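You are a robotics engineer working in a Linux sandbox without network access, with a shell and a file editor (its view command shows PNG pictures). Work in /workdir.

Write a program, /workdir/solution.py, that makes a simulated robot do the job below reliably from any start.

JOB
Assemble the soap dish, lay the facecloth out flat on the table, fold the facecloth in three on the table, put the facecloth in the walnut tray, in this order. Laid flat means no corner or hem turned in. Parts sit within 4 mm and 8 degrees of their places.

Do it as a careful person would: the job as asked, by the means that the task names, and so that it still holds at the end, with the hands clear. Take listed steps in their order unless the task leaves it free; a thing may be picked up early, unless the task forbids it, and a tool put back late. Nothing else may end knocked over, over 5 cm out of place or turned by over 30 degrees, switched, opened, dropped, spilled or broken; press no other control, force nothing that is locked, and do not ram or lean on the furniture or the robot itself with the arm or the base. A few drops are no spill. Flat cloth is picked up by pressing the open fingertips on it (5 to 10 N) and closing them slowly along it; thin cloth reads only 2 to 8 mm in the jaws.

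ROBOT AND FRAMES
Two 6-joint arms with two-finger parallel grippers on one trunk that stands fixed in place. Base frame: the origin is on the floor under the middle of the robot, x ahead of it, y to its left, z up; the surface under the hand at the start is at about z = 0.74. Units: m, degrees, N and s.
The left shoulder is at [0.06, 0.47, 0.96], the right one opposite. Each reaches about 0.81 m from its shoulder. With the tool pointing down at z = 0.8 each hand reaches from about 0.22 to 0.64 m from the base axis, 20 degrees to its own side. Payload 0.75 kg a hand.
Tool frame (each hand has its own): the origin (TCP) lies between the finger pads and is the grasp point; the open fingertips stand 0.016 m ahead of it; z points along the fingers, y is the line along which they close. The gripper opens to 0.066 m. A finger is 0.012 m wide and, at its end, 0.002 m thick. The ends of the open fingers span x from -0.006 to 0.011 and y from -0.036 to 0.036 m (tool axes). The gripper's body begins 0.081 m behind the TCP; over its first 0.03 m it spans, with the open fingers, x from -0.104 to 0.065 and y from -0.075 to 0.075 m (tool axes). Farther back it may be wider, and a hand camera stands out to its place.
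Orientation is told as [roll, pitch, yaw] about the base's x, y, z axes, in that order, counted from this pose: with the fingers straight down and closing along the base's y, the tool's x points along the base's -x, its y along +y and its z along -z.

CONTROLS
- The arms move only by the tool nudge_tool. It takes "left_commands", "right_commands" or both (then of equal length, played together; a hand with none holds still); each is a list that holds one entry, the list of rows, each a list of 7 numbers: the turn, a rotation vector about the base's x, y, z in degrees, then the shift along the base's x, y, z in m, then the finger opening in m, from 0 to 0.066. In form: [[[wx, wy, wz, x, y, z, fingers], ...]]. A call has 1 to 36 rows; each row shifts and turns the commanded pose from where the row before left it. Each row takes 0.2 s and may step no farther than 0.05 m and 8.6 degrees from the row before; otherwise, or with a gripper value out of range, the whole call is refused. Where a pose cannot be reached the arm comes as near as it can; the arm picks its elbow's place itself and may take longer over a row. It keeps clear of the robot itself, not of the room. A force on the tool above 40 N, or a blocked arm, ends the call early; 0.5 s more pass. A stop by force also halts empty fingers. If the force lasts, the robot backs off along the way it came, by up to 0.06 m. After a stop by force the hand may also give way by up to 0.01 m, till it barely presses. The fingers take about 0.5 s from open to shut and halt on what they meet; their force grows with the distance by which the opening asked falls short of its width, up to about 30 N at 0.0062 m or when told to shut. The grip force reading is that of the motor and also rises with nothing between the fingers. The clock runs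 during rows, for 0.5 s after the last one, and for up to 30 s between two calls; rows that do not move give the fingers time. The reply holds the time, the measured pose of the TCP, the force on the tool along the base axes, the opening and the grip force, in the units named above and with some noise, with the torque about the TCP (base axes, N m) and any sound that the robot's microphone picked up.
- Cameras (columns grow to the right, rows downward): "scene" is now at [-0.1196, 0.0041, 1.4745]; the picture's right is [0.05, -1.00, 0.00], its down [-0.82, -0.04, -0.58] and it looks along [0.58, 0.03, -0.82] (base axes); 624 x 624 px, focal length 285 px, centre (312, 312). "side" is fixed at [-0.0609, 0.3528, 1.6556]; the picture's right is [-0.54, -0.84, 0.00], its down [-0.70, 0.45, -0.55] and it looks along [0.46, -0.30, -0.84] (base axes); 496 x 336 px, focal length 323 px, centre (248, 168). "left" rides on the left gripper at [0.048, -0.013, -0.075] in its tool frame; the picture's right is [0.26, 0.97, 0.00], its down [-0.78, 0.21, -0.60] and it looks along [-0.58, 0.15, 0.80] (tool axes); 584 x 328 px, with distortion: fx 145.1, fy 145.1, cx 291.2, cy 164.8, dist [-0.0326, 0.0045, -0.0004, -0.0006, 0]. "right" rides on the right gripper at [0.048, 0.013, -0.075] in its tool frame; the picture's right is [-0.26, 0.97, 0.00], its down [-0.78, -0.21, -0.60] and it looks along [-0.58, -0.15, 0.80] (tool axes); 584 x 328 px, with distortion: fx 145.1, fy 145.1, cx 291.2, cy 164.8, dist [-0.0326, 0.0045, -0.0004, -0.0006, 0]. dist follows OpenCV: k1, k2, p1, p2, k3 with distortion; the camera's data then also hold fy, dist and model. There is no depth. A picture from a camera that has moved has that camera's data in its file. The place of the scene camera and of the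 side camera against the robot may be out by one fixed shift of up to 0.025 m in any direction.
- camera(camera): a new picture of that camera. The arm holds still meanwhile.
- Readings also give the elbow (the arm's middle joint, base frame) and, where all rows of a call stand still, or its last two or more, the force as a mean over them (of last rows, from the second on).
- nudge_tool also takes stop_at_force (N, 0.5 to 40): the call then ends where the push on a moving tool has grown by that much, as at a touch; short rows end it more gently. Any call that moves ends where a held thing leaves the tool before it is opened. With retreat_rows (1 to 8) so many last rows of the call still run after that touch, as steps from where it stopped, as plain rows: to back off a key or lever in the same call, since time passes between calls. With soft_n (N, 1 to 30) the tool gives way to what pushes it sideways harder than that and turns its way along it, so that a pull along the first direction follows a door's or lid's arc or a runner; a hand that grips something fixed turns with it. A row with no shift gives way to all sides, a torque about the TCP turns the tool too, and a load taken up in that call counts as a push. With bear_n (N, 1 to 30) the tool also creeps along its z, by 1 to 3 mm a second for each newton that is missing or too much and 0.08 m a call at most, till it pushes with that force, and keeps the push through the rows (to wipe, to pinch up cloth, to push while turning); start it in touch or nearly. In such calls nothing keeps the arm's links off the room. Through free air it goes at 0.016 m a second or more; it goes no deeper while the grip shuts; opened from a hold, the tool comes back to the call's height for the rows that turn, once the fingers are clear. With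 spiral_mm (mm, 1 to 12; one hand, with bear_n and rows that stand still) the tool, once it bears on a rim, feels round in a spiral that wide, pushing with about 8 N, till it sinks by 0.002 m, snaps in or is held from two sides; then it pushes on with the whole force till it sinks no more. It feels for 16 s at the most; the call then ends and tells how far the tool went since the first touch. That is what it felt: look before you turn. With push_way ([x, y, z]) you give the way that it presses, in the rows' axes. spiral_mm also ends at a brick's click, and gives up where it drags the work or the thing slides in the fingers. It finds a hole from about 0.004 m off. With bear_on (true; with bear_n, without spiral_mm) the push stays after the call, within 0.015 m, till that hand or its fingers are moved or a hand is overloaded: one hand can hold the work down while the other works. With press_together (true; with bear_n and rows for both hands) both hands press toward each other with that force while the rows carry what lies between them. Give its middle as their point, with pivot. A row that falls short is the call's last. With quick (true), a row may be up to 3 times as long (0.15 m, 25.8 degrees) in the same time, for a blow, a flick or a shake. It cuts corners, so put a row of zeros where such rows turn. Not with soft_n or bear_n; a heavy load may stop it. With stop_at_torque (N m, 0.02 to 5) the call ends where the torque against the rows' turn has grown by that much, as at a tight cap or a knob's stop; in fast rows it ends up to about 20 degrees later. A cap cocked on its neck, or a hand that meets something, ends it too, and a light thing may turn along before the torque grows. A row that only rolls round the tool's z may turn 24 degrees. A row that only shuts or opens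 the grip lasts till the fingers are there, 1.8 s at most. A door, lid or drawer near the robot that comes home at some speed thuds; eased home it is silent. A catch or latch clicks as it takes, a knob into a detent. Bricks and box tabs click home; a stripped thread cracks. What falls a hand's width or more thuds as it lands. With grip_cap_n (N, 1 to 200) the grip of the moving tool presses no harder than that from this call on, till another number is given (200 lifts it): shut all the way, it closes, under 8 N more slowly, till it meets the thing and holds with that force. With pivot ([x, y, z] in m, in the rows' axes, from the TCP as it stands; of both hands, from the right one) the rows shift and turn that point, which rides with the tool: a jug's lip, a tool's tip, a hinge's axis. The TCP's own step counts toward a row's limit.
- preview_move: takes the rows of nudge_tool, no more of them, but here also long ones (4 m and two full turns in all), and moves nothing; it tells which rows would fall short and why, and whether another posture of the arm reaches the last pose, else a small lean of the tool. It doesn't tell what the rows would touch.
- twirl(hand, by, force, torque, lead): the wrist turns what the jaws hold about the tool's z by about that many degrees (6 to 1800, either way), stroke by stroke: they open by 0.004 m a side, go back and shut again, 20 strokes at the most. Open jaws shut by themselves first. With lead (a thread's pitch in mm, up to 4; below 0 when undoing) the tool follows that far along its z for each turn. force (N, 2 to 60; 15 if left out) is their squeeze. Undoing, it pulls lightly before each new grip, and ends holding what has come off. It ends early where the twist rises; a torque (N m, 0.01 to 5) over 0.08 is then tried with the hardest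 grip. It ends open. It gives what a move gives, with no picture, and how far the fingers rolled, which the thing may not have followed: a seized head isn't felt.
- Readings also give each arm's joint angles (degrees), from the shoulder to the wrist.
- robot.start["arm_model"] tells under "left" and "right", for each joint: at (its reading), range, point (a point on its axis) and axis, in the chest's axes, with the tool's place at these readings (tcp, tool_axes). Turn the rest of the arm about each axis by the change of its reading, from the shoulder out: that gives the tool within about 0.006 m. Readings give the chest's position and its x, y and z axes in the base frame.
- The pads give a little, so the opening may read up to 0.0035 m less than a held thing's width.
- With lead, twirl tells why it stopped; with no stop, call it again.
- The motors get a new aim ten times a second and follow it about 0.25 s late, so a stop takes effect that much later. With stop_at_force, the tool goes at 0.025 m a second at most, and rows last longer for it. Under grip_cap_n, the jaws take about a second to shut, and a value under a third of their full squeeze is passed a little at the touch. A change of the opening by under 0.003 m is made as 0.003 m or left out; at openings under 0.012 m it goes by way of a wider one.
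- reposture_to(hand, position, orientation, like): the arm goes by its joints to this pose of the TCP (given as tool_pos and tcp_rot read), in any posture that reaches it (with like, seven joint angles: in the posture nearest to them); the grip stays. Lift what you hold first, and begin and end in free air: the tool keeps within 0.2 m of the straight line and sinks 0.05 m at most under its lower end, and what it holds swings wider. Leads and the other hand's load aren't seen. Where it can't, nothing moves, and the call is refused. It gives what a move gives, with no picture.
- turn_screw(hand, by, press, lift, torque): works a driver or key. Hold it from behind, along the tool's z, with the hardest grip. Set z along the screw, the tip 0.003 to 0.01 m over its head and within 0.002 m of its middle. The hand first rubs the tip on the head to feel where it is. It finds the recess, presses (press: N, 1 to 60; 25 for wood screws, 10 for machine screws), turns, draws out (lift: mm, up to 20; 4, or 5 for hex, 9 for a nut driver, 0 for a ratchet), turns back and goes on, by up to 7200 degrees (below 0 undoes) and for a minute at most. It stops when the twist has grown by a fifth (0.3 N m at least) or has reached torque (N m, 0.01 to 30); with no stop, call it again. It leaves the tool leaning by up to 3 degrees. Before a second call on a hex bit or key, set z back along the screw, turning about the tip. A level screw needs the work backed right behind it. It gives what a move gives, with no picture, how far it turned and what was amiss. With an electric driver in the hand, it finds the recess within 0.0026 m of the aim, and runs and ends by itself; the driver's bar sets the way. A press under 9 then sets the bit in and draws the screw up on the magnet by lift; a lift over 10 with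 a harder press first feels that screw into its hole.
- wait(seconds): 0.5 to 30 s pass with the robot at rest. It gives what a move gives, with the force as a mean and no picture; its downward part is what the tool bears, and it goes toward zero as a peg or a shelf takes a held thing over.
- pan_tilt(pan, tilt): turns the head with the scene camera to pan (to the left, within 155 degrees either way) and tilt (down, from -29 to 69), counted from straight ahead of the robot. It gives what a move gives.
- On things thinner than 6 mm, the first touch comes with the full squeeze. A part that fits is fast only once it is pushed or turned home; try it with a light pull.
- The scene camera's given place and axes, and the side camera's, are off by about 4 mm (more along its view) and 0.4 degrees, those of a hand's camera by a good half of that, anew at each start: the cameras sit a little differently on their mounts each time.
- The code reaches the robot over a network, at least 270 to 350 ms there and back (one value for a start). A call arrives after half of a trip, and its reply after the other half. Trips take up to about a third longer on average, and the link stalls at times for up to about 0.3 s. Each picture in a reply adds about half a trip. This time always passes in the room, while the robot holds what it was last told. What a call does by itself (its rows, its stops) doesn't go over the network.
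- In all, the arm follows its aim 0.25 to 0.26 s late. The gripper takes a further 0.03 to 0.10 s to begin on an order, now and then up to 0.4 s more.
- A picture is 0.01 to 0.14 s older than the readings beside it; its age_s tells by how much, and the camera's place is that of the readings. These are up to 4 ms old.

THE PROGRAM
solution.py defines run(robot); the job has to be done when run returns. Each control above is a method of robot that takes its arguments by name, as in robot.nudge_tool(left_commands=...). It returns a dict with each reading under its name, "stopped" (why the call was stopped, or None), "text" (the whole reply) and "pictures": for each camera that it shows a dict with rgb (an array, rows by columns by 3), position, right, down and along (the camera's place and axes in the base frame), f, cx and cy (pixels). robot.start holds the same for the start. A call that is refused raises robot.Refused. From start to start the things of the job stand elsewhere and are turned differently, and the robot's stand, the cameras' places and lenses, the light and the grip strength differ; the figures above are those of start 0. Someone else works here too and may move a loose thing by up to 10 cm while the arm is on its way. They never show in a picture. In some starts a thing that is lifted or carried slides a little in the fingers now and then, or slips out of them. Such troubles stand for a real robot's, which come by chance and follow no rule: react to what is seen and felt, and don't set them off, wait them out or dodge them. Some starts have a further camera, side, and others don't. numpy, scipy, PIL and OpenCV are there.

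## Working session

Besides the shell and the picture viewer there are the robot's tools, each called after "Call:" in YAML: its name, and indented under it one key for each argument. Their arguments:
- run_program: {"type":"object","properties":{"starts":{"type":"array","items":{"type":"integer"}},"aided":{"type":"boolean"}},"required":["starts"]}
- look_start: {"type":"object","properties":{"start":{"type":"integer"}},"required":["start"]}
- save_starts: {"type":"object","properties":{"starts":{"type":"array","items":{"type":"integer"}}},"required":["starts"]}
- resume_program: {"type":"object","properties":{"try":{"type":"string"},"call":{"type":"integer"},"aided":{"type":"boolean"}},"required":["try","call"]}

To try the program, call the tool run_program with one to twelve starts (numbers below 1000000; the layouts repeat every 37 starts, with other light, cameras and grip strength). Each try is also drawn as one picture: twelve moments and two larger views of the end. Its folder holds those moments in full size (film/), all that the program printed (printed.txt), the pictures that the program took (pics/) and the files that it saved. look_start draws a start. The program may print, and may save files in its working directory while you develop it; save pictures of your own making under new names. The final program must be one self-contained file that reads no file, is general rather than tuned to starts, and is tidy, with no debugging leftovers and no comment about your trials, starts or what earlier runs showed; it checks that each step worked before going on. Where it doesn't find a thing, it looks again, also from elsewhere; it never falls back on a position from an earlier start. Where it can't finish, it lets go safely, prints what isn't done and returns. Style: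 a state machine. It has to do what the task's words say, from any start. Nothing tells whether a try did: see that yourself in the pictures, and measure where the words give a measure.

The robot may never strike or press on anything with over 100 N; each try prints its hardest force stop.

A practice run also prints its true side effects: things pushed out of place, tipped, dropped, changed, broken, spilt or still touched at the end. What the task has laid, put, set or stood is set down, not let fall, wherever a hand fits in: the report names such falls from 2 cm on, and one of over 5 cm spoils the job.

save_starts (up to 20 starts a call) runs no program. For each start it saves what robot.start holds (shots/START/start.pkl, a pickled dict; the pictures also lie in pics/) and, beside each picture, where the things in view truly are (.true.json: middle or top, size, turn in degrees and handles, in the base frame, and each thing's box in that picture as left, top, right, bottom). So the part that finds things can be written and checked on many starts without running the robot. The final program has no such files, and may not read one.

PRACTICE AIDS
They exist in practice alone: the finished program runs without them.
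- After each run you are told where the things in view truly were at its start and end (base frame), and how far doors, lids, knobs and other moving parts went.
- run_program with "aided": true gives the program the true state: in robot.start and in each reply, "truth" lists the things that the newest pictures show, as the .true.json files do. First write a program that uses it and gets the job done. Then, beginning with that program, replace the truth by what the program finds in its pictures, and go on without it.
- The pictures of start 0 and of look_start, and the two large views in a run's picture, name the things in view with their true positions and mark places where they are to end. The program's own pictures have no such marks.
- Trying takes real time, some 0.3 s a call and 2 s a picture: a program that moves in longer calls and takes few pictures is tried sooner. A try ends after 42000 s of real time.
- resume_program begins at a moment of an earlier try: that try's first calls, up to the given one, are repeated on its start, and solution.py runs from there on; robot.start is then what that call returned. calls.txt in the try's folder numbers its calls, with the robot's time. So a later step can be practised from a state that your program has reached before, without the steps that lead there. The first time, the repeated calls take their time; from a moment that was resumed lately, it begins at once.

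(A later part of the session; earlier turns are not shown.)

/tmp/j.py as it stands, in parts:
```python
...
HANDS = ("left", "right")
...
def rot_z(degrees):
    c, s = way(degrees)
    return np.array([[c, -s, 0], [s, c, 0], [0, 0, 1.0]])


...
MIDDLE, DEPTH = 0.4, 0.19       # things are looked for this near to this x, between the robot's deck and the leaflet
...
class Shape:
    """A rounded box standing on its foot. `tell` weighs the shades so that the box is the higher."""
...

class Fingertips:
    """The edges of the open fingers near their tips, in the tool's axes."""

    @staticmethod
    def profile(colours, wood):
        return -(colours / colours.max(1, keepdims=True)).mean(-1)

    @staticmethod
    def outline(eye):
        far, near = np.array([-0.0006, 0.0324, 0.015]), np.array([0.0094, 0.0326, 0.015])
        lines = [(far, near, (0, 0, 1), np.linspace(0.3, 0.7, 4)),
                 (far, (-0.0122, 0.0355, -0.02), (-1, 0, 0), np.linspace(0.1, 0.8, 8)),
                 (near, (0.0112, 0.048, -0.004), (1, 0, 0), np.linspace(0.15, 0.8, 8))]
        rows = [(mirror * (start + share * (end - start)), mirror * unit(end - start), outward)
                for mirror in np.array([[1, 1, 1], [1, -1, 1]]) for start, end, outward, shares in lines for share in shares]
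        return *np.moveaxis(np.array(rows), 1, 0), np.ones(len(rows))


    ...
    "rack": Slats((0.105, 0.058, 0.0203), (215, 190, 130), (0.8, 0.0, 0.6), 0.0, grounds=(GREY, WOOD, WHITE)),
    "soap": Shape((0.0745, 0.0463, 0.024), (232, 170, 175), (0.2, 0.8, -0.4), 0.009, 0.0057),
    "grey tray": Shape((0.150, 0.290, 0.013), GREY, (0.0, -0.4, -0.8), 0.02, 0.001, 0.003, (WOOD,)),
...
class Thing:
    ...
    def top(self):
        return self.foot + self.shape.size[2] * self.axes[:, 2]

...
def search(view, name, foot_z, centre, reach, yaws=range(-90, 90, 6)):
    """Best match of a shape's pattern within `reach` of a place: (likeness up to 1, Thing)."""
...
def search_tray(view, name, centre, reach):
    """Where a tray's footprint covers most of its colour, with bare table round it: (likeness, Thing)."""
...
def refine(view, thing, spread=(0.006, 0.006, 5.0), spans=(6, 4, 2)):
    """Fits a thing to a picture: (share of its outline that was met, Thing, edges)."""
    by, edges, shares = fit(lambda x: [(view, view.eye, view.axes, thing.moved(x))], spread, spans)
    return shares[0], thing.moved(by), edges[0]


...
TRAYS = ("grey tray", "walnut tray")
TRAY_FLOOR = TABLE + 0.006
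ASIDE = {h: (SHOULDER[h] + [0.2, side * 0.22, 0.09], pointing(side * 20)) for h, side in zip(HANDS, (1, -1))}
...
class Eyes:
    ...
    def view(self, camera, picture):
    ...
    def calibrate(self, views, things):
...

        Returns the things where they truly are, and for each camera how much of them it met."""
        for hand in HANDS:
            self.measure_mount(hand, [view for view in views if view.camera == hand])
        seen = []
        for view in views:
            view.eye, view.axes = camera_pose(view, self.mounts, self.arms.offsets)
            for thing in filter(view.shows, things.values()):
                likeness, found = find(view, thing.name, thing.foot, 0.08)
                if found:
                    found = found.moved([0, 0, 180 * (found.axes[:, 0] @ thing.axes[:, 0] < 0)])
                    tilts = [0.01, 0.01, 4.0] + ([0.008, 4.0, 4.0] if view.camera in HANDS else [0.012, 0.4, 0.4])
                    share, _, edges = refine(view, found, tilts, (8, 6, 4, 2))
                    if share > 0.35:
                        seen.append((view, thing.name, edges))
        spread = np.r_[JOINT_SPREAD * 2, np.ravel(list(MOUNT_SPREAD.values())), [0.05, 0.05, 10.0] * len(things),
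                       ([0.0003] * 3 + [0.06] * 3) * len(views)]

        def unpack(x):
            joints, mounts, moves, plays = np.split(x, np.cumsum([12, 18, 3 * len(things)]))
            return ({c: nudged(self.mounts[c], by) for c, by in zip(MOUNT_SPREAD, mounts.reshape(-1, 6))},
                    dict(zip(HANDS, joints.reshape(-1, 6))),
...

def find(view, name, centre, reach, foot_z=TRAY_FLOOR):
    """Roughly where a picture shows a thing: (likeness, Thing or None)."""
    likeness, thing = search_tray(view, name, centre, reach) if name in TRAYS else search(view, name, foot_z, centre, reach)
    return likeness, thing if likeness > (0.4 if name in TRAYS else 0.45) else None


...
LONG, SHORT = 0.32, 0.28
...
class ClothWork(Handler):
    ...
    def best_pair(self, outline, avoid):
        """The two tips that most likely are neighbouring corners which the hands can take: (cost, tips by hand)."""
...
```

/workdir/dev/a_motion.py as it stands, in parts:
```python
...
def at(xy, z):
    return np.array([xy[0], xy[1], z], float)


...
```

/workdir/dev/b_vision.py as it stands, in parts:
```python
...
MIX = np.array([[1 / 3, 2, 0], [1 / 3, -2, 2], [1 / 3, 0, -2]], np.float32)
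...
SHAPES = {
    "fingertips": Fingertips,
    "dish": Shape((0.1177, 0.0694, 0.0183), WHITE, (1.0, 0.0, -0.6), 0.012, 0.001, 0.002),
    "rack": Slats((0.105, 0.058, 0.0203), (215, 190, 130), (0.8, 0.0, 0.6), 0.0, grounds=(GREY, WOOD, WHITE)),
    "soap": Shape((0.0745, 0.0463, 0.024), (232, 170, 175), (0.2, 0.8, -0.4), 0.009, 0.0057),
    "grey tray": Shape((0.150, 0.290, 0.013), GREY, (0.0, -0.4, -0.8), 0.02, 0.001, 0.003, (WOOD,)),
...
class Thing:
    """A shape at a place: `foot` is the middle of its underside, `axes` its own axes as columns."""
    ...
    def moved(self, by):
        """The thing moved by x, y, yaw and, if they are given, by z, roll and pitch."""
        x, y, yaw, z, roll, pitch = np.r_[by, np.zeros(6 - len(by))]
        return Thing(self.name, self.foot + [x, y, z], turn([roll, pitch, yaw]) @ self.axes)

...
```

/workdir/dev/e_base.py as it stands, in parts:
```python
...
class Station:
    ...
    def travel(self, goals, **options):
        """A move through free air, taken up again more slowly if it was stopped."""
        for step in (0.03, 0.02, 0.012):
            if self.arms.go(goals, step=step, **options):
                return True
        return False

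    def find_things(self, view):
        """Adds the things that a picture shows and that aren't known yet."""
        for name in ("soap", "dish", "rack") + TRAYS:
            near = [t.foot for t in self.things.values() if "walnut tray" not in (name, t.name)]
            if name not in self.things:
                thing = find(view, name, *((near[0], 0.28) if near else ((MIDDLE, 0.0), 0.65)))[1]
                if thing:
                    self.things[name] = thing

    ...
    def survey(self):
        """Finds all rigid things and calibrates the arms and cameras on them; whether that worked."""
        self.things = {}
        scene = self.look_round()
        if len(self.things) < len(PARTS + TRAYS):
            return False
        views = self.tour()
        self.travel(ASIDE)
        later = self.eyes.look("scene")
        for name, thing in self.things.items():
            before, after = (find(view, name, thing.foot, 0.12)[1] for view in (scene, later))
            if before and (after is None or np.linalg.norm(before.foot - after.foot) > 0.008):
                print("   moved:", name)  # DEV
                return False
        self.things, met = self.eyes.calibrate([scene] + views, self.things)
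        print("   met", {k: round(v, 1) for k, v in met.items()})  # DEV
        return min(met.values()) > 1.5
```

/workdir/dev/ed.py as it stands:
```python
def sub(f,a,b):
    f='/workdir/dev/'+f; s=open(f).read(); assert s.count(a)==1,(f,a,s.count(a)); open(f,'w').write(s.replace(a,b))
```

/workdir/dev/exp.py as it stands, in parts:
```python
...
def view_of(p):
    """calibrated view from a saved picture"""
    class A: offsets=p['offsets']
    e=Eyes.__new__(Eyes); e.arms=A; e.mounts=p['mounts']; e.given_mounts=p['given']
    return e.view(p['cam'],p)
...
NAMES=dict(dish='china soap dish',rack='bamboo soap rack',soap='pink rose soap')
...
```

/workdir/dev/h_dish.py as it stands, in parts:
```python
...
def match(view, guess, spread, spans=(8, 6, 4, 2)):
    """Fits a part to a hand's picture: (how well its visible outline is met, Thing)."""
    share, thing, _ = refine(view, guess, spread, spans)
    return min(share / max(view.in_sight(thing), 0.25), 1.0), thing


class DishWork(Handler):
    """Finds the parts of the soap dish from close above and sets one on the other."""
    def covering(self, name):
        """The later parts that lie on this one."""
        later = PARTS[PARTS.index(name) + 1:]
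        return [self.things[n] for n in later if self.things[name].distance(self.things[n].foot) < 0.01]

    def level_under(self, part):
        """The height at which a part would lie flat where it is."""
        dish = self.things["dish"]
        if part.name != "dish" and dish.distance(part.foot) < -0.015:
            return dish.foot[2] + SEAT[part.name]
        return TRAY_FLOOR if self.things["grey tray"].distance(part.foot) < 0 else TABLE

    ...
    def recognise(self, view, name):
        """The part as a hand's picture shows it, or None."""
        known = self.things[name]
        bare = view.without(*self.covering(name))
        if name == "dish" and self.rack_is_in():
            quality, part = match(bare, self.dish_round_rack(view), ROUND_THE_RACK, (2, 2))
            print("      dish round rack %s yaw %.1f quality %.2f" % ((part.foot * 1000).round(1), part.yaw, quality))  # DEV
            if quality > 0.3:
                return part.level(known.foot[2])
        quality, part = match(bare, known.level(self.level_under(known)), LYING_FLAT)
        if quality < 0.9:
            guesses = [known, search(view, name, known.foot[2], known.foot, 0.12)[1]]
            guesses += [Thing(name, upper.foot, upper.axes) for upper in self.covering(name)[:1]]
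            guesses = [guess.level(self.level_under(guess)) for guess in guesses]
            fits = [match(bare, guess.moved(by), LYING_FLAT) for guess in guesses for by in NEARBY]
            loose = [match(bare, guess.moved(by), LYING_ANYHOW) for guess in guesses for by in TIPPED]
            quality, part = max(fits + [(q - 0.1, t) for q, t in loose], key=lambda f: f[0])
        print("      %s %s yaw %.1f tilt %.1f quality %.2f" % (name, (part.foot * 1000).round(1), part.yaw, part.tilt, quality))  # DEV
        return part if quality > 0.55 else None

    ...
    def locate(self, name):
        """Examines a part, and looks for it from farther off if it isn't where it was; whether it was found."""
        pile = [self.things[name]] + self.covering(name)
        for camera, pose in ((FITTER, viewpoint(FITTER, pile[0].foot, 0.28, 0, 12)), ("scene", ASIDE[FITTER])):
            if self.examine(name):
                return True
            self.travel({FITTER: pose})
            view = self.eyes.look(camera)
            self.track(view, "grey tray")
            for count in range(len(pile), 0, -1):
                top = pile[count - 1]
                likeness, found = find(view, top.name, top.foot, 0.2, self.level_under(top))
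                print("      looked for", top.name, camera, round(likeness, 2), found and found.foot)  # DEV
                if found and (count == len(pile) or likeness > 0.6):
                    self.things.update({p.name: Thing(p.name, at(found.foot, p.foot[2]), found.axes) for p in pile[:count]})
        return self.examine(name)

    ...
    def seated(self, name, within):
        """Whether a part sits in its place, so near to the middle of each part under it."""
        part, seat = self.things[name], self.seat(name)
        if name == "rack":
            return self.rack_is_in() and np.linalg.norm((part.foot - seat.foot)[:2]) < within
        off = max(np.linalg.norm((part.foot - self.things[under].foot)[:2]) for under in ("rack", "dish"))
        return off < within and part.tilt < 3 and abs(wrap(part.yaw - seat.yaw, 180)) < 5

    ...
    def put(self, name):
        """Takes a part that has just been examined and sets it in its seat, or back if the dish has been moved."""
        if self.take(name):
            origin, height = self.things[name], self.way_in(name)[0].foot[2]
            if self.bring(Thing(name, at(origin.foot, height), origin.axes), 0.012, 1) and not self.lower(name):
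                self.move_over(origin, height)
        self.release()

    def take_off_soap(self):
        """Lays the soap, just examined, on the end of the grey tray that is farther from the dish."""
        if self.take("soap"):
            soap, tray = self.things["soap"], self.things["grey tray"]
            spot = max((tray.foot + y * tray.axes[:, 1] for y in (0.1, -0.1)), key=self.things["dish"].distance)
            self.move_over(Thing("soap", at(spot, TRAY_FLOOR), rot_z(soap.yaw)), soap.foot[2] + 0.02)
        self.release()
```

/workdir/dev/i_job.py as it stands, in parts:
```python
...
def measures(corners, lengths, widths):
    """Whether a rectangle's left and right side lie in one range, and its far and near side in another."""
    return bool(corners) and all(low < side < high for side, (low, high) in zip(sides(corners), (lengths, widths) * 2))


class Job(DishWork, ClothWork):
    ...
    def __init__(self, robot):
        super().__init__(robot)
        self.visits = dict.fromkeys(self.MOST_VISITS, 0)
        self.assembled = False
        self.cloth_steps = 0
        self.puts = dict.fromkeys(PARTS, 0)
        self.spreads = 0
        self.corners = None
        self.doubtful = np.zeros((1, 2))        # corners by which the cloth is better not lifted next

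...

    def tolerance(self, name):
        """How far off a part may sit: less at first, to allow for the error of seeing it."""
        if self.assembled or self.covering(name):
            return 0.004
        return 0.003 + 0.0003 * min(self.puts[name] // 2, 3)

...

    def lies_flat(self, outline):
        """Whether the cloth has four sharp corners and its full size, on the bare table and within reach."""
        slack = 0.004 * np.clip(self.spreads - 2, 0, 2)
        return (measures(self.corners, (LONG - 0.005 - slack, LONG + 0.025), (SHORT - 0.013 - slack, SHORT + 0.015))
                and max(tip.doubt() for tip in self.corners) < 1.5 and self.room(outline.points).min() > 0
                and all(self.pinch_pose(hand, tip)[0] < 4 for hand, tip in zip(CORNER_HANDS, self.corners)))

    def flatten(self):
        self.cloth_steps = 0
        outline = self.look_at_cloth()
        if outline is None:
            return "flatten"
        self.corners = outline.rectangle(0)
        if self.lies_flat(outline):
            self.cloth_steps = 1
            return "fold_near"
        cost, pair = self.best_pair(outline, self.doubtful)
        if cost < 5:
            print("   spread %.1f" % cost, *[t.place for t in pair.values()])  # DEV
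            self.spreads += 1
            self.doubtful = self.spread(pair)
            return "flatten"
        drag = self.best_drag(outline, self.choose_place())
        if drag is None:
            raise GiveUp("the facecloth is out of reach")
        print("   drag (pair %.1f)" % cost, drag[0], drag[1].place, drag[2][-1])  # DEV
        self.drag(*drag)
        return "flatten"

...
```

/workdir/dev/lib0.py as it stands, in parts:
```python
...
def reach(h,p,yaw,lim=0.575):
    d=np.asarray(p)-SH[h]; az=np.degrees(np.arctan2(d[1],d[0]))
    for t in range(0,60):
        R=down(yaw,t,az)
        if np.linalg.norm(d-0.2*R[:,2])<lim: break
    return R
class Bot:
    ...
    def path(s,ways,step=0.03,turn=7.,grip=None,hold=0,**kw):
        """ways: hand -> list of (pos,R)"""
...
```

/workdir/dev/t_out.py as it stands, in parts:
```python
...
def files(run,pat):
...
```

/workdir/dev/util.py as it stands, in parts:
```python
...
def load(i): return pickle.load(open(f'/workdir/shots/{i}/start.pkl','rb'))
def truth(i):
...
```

View /workdir/view/s.png

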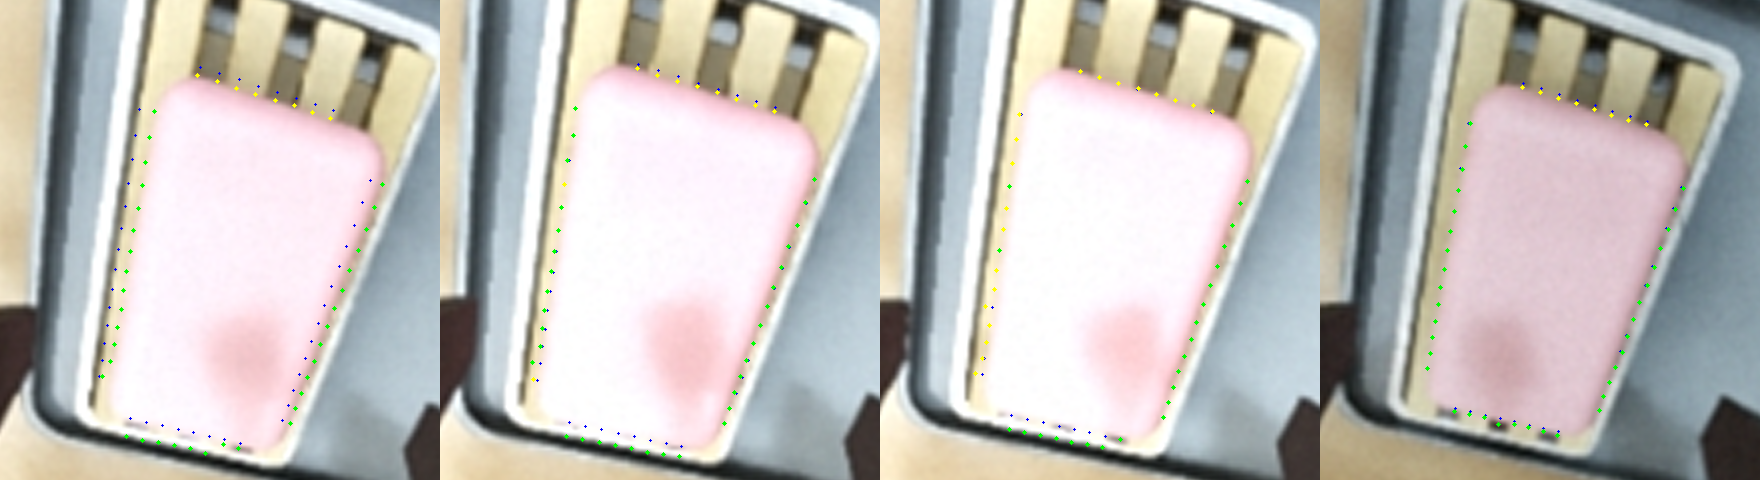

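```bash
cd /workdir && python3 - <<'EOF'
import pickle,numpy as np
R=pickle.load(open('/tmp/margin.pkl','rb'))
t=sorted((round(r[4]+0.5*r[5],2),r[0][4:17],r[1],r[2],round(r[4],2),round(r[5],2)) for r in R if r[3])[:8]
f=sorted((round(r[4]+0.5*r[5],2),r[0][4:17],r[1],r[2],round(r[4],2),round(r[5],2)) for r in R if not r[3])[-6:]
for x in t+['--']+f: print(*[str(y) for y in x])
EOF
cat > dev/t_soapvar.py <<'EOF'
import sys,glob,io; sys.path.insert(0,'/workdir/dev')
from exp import *
from t_out import files
cases=[]
for f in files(sys.argv[1],'*left_assemble'):
    p=pickle.load(open(f,'rb'))
    if p['reading']['left_grip_width']<0.06 or 'offsets' not in p: continue
    T=p['truth']; d=np.array(T[NAMES['soap']]['centre'])-T[NAMES['rack']]['centre']
    if np.linalg.norm(d[:2])>0.012 or np.linalg.norm((np.array(p['reading']['left_tool_pos'])-T[NAMES['dish']]['centre'])[:2])>0.025 or p['reading']['left_tool_pos'][2]<0.83: continue
    v=view_of(p); s=DishWork.__new__(DishWork); s.things=dict(p['things'])
    with contextlib.redirect_stdout(io.StringIO()): rack=s.recognise(v,'rack')
    cases.append((f[14:],v,Thing('soap',at(rack.foot+d,s.things['dish'].foot[2]+SEAT['soap']),rot_z(rack.yaw))))
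shape=SHAPES['soap']
def variant(tell,floor):
    shape.profile=lambda c,w:np.maximum(np.log(c)@MIX@np.array(tell,np.float32),floor)
for name,args in (('old',None),('f0',((0,.8,-.4),0)),('f-.05',((0,.8,-.4),-.05)),('f-.1',((0,.8,-.4),-.1)),('nofloor',((0,.8,-.4),-9)),('r',((0,1,-.6),-.05))):
    if args: variant(*args)
    E=[]
    for f,v,t in cases:
        for by in ((0,0,0),(0.003,0.001,1),(-0.003,-0.001,-1)):
            q,r=match(v,t.moved(by),LYING_FLAT); E.append(np.r_[(r.foot-t.foot)*1000,q])
    E=np.array(E); print(name,len(E),'mean',E.mean(0).round(2),'std',E.std(0).round(2),'max',abs(E[:,:3]).max(0).round(1),'q',np.percentile(E[:,3],[0,5,20]).round(2))
EOF
grep -n "def profile" -A3 dev/b_vision.py | head -6; python3 dev/t_soapvar.py 030,033,044,045
```

```text
0.61 start108/p003 left soap 0.52 0.18
0.76 start101/p003 left soap 0.46 0.59
0.76 start101/p007 left soap 0.46 0.6
0.82 start107/p003 left soap 0.54 0.57
0.86 start85/p000_ scene rack 0.39 0.94
0.88 start104/p003 left soap 0.57 0.62
0.88 start105/p003 left soap 0.62 0.52
0.88 start80/p000_ scene soap 0.52 0.73
- -
0.62 start85/p006_ left dish 0.41 0.41
0.63 start82/p005_ left dish 0.42 0.41
0.63 start98/p005_ left dish 0.49 0.29
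0.63 start99/p005_ left dish 0.41 0.44
0.66 start100/p005 left dish 0.5 0.31
0.68 start80/p005_ left dish 0.4 0.56
132:    def profile(self, colours, wood):
133-        """From the colours along lines across its outline, a value that falls where they leave it."""
134-        return colours / colours.max(1, keepdims=True) @ MIX @ self.tell
135-
--
168:    def profile(self, colours, wood):
old 198 mean [0.6  0.12 0.04 0.98] std [0.67 0.63 0.16 0.05] max [3.7 2.3 0.4] q [0.75 0.9  0.97]
f0 198 mean [0.45 0.18 0.21 0.96] std [0.45 0.63 0.23 0.08] max [1.7 2.5 0.7] q [0.55 0.89 0.92]
f-.05 198 mean [0.42 0.13 0.33 0.96] std [0.45 0.61 0.17 0.06] max [1.6 2.3 0.7] q [0.7  0.87 0.92]
f-.1 198 mean [0.41 0.11 0.35 0.96] std [0.44 0.61 0.15 0.06] max [1.6 2.3 0.7] q [0.71 0.87 0.92]
nofloor 198 mean [0.43 0.11 0.35 0.96] std [0.51 0.61 0.15 0.06] max [4.2 2.3 0.7] q [0.71 0.87 0.92]
r 198 mean [0.45 0.17 0.19 0.97] std [0.45 0.63 0.2  0.04] max [1.7 2.4 0.6] q [0.78 0.9  0.95]
```

```bash
cd /workdir && cat > dev/t_soapq.py <<'EOF'
import sys,glob,io; sys.path.insert(0,'/workdir/dev')
from exp import *
from t_out import files
shape=SHAPES['soap']; R={}
new=lambda c,w:np.maximum(np.log(c)@MIX@np.array((0,1,-.6),np.float32),-.05)
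for f in files('044,045','*left_assemble'):
    p=pickle.load(open(f,'rb')); t=p['things']['soap']; w=p['reading']['left_grip_width']; T=p['truth']
    if np.linalg.norm((np.array(p['reading']['left_tool_pos'])-T[NAMES['soap']]['centre'])[:2])>0.025 or 0.05<w<0.06: continue
    kind='held' if w<0.05 else 'tray' if T[NAMES['soap']]['centre'][2]<0.77 else 'rack%d'%(p['reading']['left_tool_pos'][2]>0.83)
    v=view_of(p); row=[]
    for prof in (None,new):
        if prof: shape.profile=prof
        else: shape.__dict__.pop('profile',None)
        q,r=match(v,t,AS_GRIPPED if kind=='held' else LYING_FLAT); row+=[q,r.foot]
    R.setdefault(kind,[]).append(np.r_[row[0],row[2],(row[3]-row[1])*1000])
for k,a in R.items():
    a=np.array(a); print(k,len(a),'q old',np.percentile(a[:,0],[0,5,20]).round(2),'new',np.percentile(a[:,1],[0,5,20]).round(2),'diff',a[:,2:].mean(0).round(2),a[:,2:].std(0).round(2),abs(a[:,2:]).max(0).round(1))
EOF
python3 dev/t_soapq.py
```

```text
tray 48 q old [0.66 0.93 0.97] new [0.72 0.82 0.95] diff [-0.09 -0.1   0.55] [0.13 0.13 0.19] [0.4 0.5 0.9]
held 146 q old [0.56 0.9  0.96] new [0.66 0.89 0.95] diff [-0.09 -0.01  0.26] [0.15 0.09 0.19] [0.8 0.3 1. ]
rack1 54 q old [0.75 0.82 0.97] new [0.78 0.89 0.95] diff [-0.15  0.06  0.15] [0.59 0.14 0.14] [3.4 0.5 0.5]
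rack0 4 q old [0.93 0.94 0.97] new [0.93 0.93 0.94] diff [ 0.23 -0.05  0.1 ] [0.2  0.08 0.18] [0.5 0.2 0.4]
```

```bash
cd /workdir && python3 - <<'EOF'
import sys; sys.path.insert(0,'/workdir/dev')
from ed import sub
sub('b_vision.py','''class Fingertips:''','''class Bar(Shape):
    """The soap, told by its pink alone."""

    def profile(self, colours, wood):
        return np.maximum(np.log(colours) @ MIX @ self.tell, -0.05)


class Fingertips:''')
sub('b_vision.py','"soap": Shape((0.0745, 0.0463, 0.024), (232, 170, 175), (0.2, 0.8, -0.4), 0.009, 0.0057)','"soap": Bar((0.0745, 0.0463, 0.024), (232, 170, 175), (0.0, 1.0, -0.6), 0.009, 0.0057)')
s=open('dev/c_eyes.py').read()
a=s.index('def find(view')
s=s[:a]+'''def refine_from_afar(view, thing):
    """Fits a thing to a picture whose camera may not be quite where it is thought to be."""
    tilts = [0.008, 4.0, 4.0] if view.camera in HANDS else [0.012, 0.4, 0.4]
    return refine(view, thing, [0.01, 0.01, 4.0] + tilts, (8, 6, 4, 2))


def find(view, name, centre, reach, foot_z=TRAY_FLOOR, sure=0.72):
    """Roughly where a picture shows a thing, judged by its colours and by its outline, or None."""
    likeness, thing = search_tray(view, name, centre, reach) if name in TRAYS else search(view, name, foot_z, centre, reach)
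    if thing is None or name in TRAYS:
        return thing if likeness > 0.4 else None
    return thing if likeness + 0.5 * refine_from_afar(view, thing)[0] > sure else None
'''
s=s.replace('''                likeness, found = find(view, thing.name, thing.foot, 0.08)
''','''                found = find(view, thing.name, thing.foot, 0.08)
''').replace('''                    tilts = [0.01, 0.01, 4.0] + ([0.008, 4.0, 4.0] if view.camera in HANDS else [0.012, 0.4, 0.4])
                    share, _, edges = refine(view, found, tilts, (8, 6, 4, 2))
''','''                    share, _, edges = refine_from_afar(view, found)
''')
open('dev/c_eyes.py','w').write(s)
sub('e_base.py','''((MIDDLE, 0.0), 0.65)))[1]''','''((MIDDLE, 0.0), 0.65)))''')
sub('e_base.py','''thing.foot, 0.12)[1] for view''','''thing.foot, 0.12) for view''')
sub('h_dish.py','''                likeness, found = find(view, top.name, top.foot, 0.2, self.level_under(top))
                print("      looked for", top.name, camera, round(likeness, 2), found and found.foot)  # DEV
                if found and (count == len(pile) or likeness > 0.6):''','''                found = find(view, top.name, top.foot, 0.2, self.level_under(top), 0.72 if count == len(pile) else 1.0)
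                print("      looked for", top.name, camera, found and found.foot)  # DEV
                if found:''')
sub('h_dish.py','[(q - 0.1, t) for q, t in loose]','[(q - 0.12, t) for q, t in loose]')
s=open('dev/i_job.py').read()
a=s.index('    def tolerance(self'); b=s.index('    def lies_flat')
s=s[:a]+'''    def in_place(self, name):
        """Whether a part sits well enough: at first better than asked, to allow for the error of seeing it."""
        settled = self.assembled or self.covering(name)
        return self.seated(name, 0.004 if settled else 0.003 + 0.0003 * min(self.puts[name] // 2, 3))

    def assemble(self):
        if not self.locate("dish"):
            return "explore"
        for name in ("rack", "soap"):
            if not (self.in_place(name) or self.locate(name)):
                return "explore"
            if not self.in_place(name):
                self.assembled = False
                if self.covering(name):
                    self.take_off_soap()
                else:
                    self.puts[name] += 1
                    self.put(name)
                return "assemble"
        self.assembled = True
        self.travel(ASIDE)
        return "finished" if self.cloth_steps == 3 else "flatten"

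'''+s[b:]
s=s.replace('''        """Whether the cloth has four sharp corners and its full size, on the bare table and within reach."""
''','''        """Whether the cloth, hung out and laid down, has four sharp corners and its full size, within reach."""
''').replace('''        return (measures(self.corners, (LONG - 0.005 - slack, LONG + 0.025), (SHORT - 0.013 - slack, SHORT + 0.015))
''','''        return (self.hung and measures(self.corners, (LONG - 0.005 - slack, LONG + 0.025), (SHORT - 0.013 - slack, SHORT + 0.015))
''').replace('''        cost, pair = self.best_pair(outline, self.doubtful)
        if cost < 5:''','''        cost, pair = self.best_pair(outline, self.doubtful)
        self.hung = cost < 5
        if self.hung:''').replace('''        self.assembled = False
        self.cloth_steps = 0''','''        self.assembled = self.hung = False
        self.cloth_steps = 0''')
open('dev/i_job.py','w').write(s)
EOF
grep -n "find(" dev/[a-i]_*.py; python3 dev/join.py /tmp/j.py; awk '/== flatten/{f=1} f' runs/045_start97/log.txt | cut -c1-210 | sed -n '8,22p'; awk '/== flatten/{f=1} f' runs/045_start100/log.txt | cut -c1-210 | sed -n '8,18p'; grep -h "off \[.*held" runs/045_start99/log.txt | cut -c1-90; python3 dev/t_end.py 045
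```

```text
dev/c_eyes.py:85:                found = find(view, thing.name, thing.foot, 0.08)
dev/c_eyes.py:119:def find(view, name, centre, reach, foot_z=TRAY_FLOOR, sure=0.72):
dev/e_base.py:31:                thing = find(view, name, *((near[0], 0.28) if near else ((MIDDLE, 0.0), 0.65)))
dev/e_base.py:81:            before, after = (find(view, name, thing.foot, 0.12) for view in (scene, later))
dev/h_dish.py:102:                found = find(view, top.name, top.foot, 0.2, self.level_under(top), 0.72 if count == len(pile) else 1.0)
1635 lines
flatten p26 c90 open 0.37 a0.40 box 0.260 0.212 fill 0.64 drag left
== flatten pic 28 call 90 t 168.6
   open 0.73 a0.73 [306 167 322 231] d0.9 [[0.584, 0.169, 0.743], [0.584, 0.336, 0.743], [0.279, 0.317, 0.75], [0.277, 0.091, 0.743]]
   spread 4.8 [0.591 0.169] [0.279 0.091]
      seen left [-0.001 -0.004]
      seen right [-0.004  0.   ]
      off [ 0.    -0.     0.007] [ 0.001 -0.     0.007] [16, 20]
      held [0.0081, 0.0064]
      cut short: stopped in row 4 (left hand): the held thing left the tool; the commanded pose is now the measured one []
      carried None [0.0, 0.0035] [ 0.008 -0.    -0.005] [ 0.002  0.006 -0.002]
      carried None [0.0, 0.0035] [-0.003 -0.     0.015] [-0.003 -0.005  0.009]
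flatten p28 c104 open 0.73 a0.73 [306 167 322 231] d0.9 spread LOST LOST
== flatten pic 31 call 104 t 218.3
   open 0.5 a0.51 box 0.303 0.223 fill 0.68 [[0.678, -0.224, 0.743], [0.593, 0.004, 0.744], [0.601, -0.224, 0.743], [0.384, -0.204, 0.765]]
   drag (pair inf) right [ 0.538 -0.072] [0.288 0.092]
flatten p26 c90 open 0.33 a0.34 box 0.225 0.194 fill 0.70 drag left
== flatten pic 28 call 90 t 164.5
   open 0.87 a0.85 [238 264 318 281] d2.7 [[0.649, -0.053, 0.743], [0.572, 0.203, 0.743], [0.409, 0.095, 0.75], [0.347, -0.162, 0.749]]
   spread 1.6 [0.57  0.201] [ 0.646 -0.052]
      seen left [0.    0.004]
      seen right [0.006 0.005]
      off [ 0.003 -0.003  0.013] [0.001 0.005 0.015] [4, 44]
      held [0.0061, 0.0]
flatten p28 c102 open 0.87 a0.85 [238 264 318 281] d2.7 spread NOPINCH
== flatten pic 31 call 102 t 195.3
   open 0.88 a0.86 [242 265 314 278] d2.3 [[0.654, -0.052, 0.743], [0.578, 0.203, 0.743], [0.413, 0.098, 0.751], [0.352, -0.155, 0.747]]
      off [ 1.3  0.4 -0.1] held [ 4.6 -0.2 27.6] tilt 0.4 q 0.76
      off [ 0.3  1.4 -4. ] held [ 4.6  0.2 27.7] tilt 10.1 q 0.75
      off [ 1.4 -2.  -0.1] held [ 4.6 -0.1 27.8] tilt 9.8 q 0.80
      off [ 0.7 -1.9  2.8] held [ 5.  -0.  27.7] tilt 9.6 q 0.87
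      off [-0.1  1.2  1.4] held [ 4.8  0.1 27.8] tilt 10.0 q 0.90
      off [ 2.4 -1.6  1. ] held [ 4.6  0.4 27.3] tilt 0.5 q 0.84
      off [0.8 0.4 1.9] held [ 4.8  0.3 27.7] tilt 10.3 q 0.75
      off [ 0.3 -0.7 -1.5] held [ 4.7  0.2 27.8] tilt 9.6 q 0.79
      off [ 0.5 -0.5  3.3] held [ 4.6 -0.  27.8] tilt 9.9 q 0.86
      off [ 0.1 -0.4  2.4] held [ 4.4  0.1 27.8] tilt 10.0 q 0.89
      off [ 0.  -0.5 -1.4] held [ 4.5  0.1 27.6] tilt 0.6 q 0.82
      off [ 1.3 -0.8  0.8] held [ 4.6  0.4 26. ] tilt 0.2 q 1.00
      off [-1.2  2.2 -3.8] held [ 5.2  0.3 26.2] tilt 0.4 q 0.93
      off [ 1.  -2.  -1.2] held [ 4.8  0.4 26.1] tilt 0.3 q 1.00
      off [ 1.  -1.7  1.5] held [ 4.7  0.5 26.3] tilt 0.3 q 0.99
      off [ 1.5 -2.1  4.3] held [ 4.7  0.8 26.1] tilt 0.4 q 0.99
      off [-0.5  1.6 -2.3] held [ 5.   0.5 26.3] tilt 0.4 q 1.00
      off [ 0.5 -0.6  0.9] held [ 5.   0.4 26.3] tilt 0.3 q 0.99
      off [ 0.3 -0.2  2.4] held [ 4.8  0.4 26. ] tilt 0.1 q 1.00
      off [ 0.8 -2.4  1.9] held [ 5.   0.1 26.2] tilt 0.5 q 0.92
      off [-0.8 -0.3  2. ] held [ 4.8  0.6 25.8] tilt 0.2 q 1.00
      off [ 1.7 -1.5  0.6] held [ 5.   0.3 26.1] tilt 0.4 q 1.00
      off [ 0.5 -0.7  0.8] held [ 5.   0.8 26.4] tilt 0.3 q 1.00
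      off [-0.2  0.2 -0.3] held [ 4.9  0.4 26. ] tilt 0.2 q 1.00
14
```

View /workdir/view/s.png

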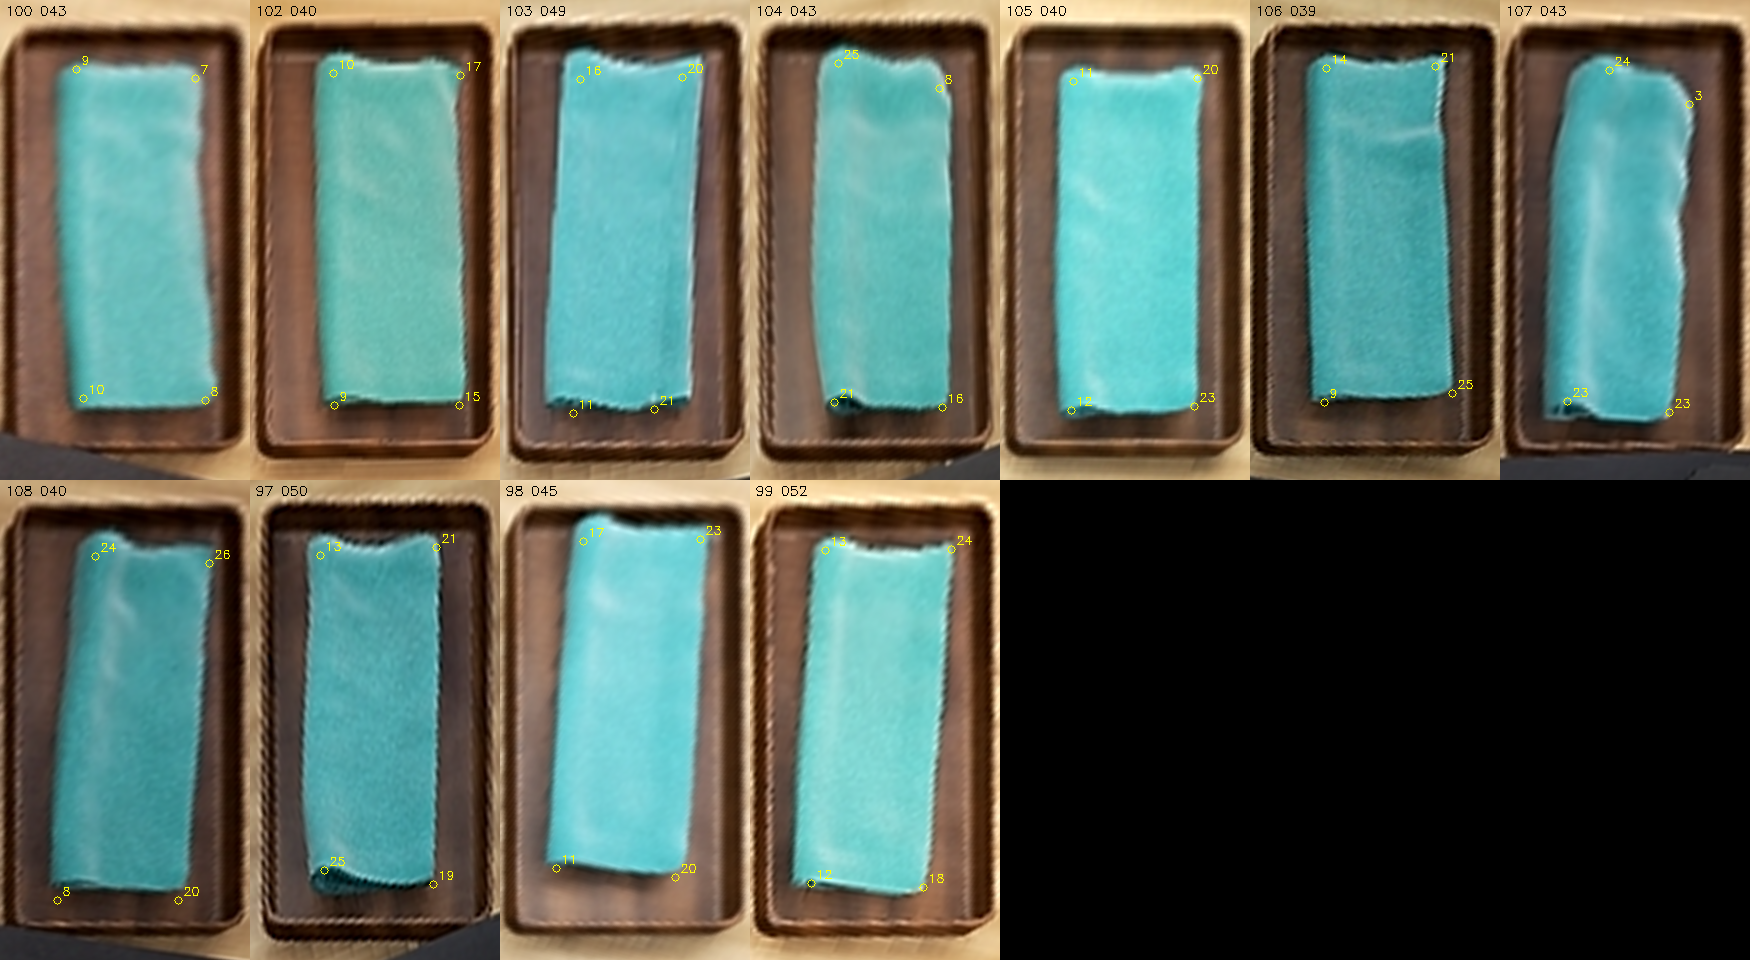

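```bash
cd /workdir && ls dev && wc -l dev/[a-i]_*.py && cat dev/join.py && cat dev/x_full.py && cat solution.py | head -30
```

```text
__pycache__
a_motion.py
b_vision.py
baseline1.py.txt
c_eyes.py
d_cloth.py
dbg.py
e_base.py
ed.py
exp.py
f_handle.py
g_spread.py
h_dish.py
i_job.py
join.py
last_joined.txt
lib0.py
poses.pkl
replay.py
sheet.py
summary.txt
t_cal.py
t_col.py
t_end.py
t_ends.py
t_find.py
t_finger.py
t_finger2.py
t_fit.py
t_heap.py
t_leaf.py
t_margin.py
t_out.py
t_place.py
t_plan.py
t_rack.py
t_round.py
t_search.py
t_shape.py
t_soap.py
t_soapfit.py
t_soapq.py
t_soapvar.py
t_things.py
t_x.py
util.py
x_dish.py
x_full.py
x_tour.py
  233 dev/a_motion.py
  390 dev/b_vision.py
  124 dev/c_eyes.py
  114 dev/d_cloth.py
   87 dev/e_base.py
  165 dev/f_handle.py
  171 dev/g_spread.py
  228 dev/h_dish.py
  148 dev/i_job.py
 1660 total
import glob,re,sys
out='''"""Assembles the soap dish, lays the facecloth flat, folds it in three and puts it in the walnut tray."""
'''
for f in sorted(glob.glob('/workdir/dev/[a-i]_*.py')):
    lines=[l for l in open(f).read().split('\n') if not l.endswith('# JOIN') and not l.endswith('# DEV')]
    out+='\n'.join(lines).strip('\n')+'\n\n\n'
out=re.sub(r'\n{4,}','\n\n\n',out).rstrip('\n')+'\n'
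open(sys.argv[1] if len(sys.argv)>1 else '/workdir/solution.py','w').write(out); compile(out,'s','exec'); print(len(out.split('\n')),'lines')
import sys; sys.path.insert(0,'/workdir/dev')
from exp import *
@quiet
def run(robot):
    d=Dbg(robot); s=DevJob(d)
    d.extra=lambda:dict(mounts=s.eyes.mounts,given=s.eyes.given_mounts,offsets=s.arms.offsets,things=dict(s.things),friction=s.arms.friction)
    s.run()
import sys; sys.path.insert(0,'/workdir/dev')
from exp import *
@quiet
def run(robot):
    d=Dbg(robot); s=DevJob(d)
    d.extra=lambda:dict(mounts=s.eyes.mounts,given=s.eyes.given_mounts,offsets=s.arms.offsets,things=dict(s.things),friction=s.arms.friction)
    s.run()
```

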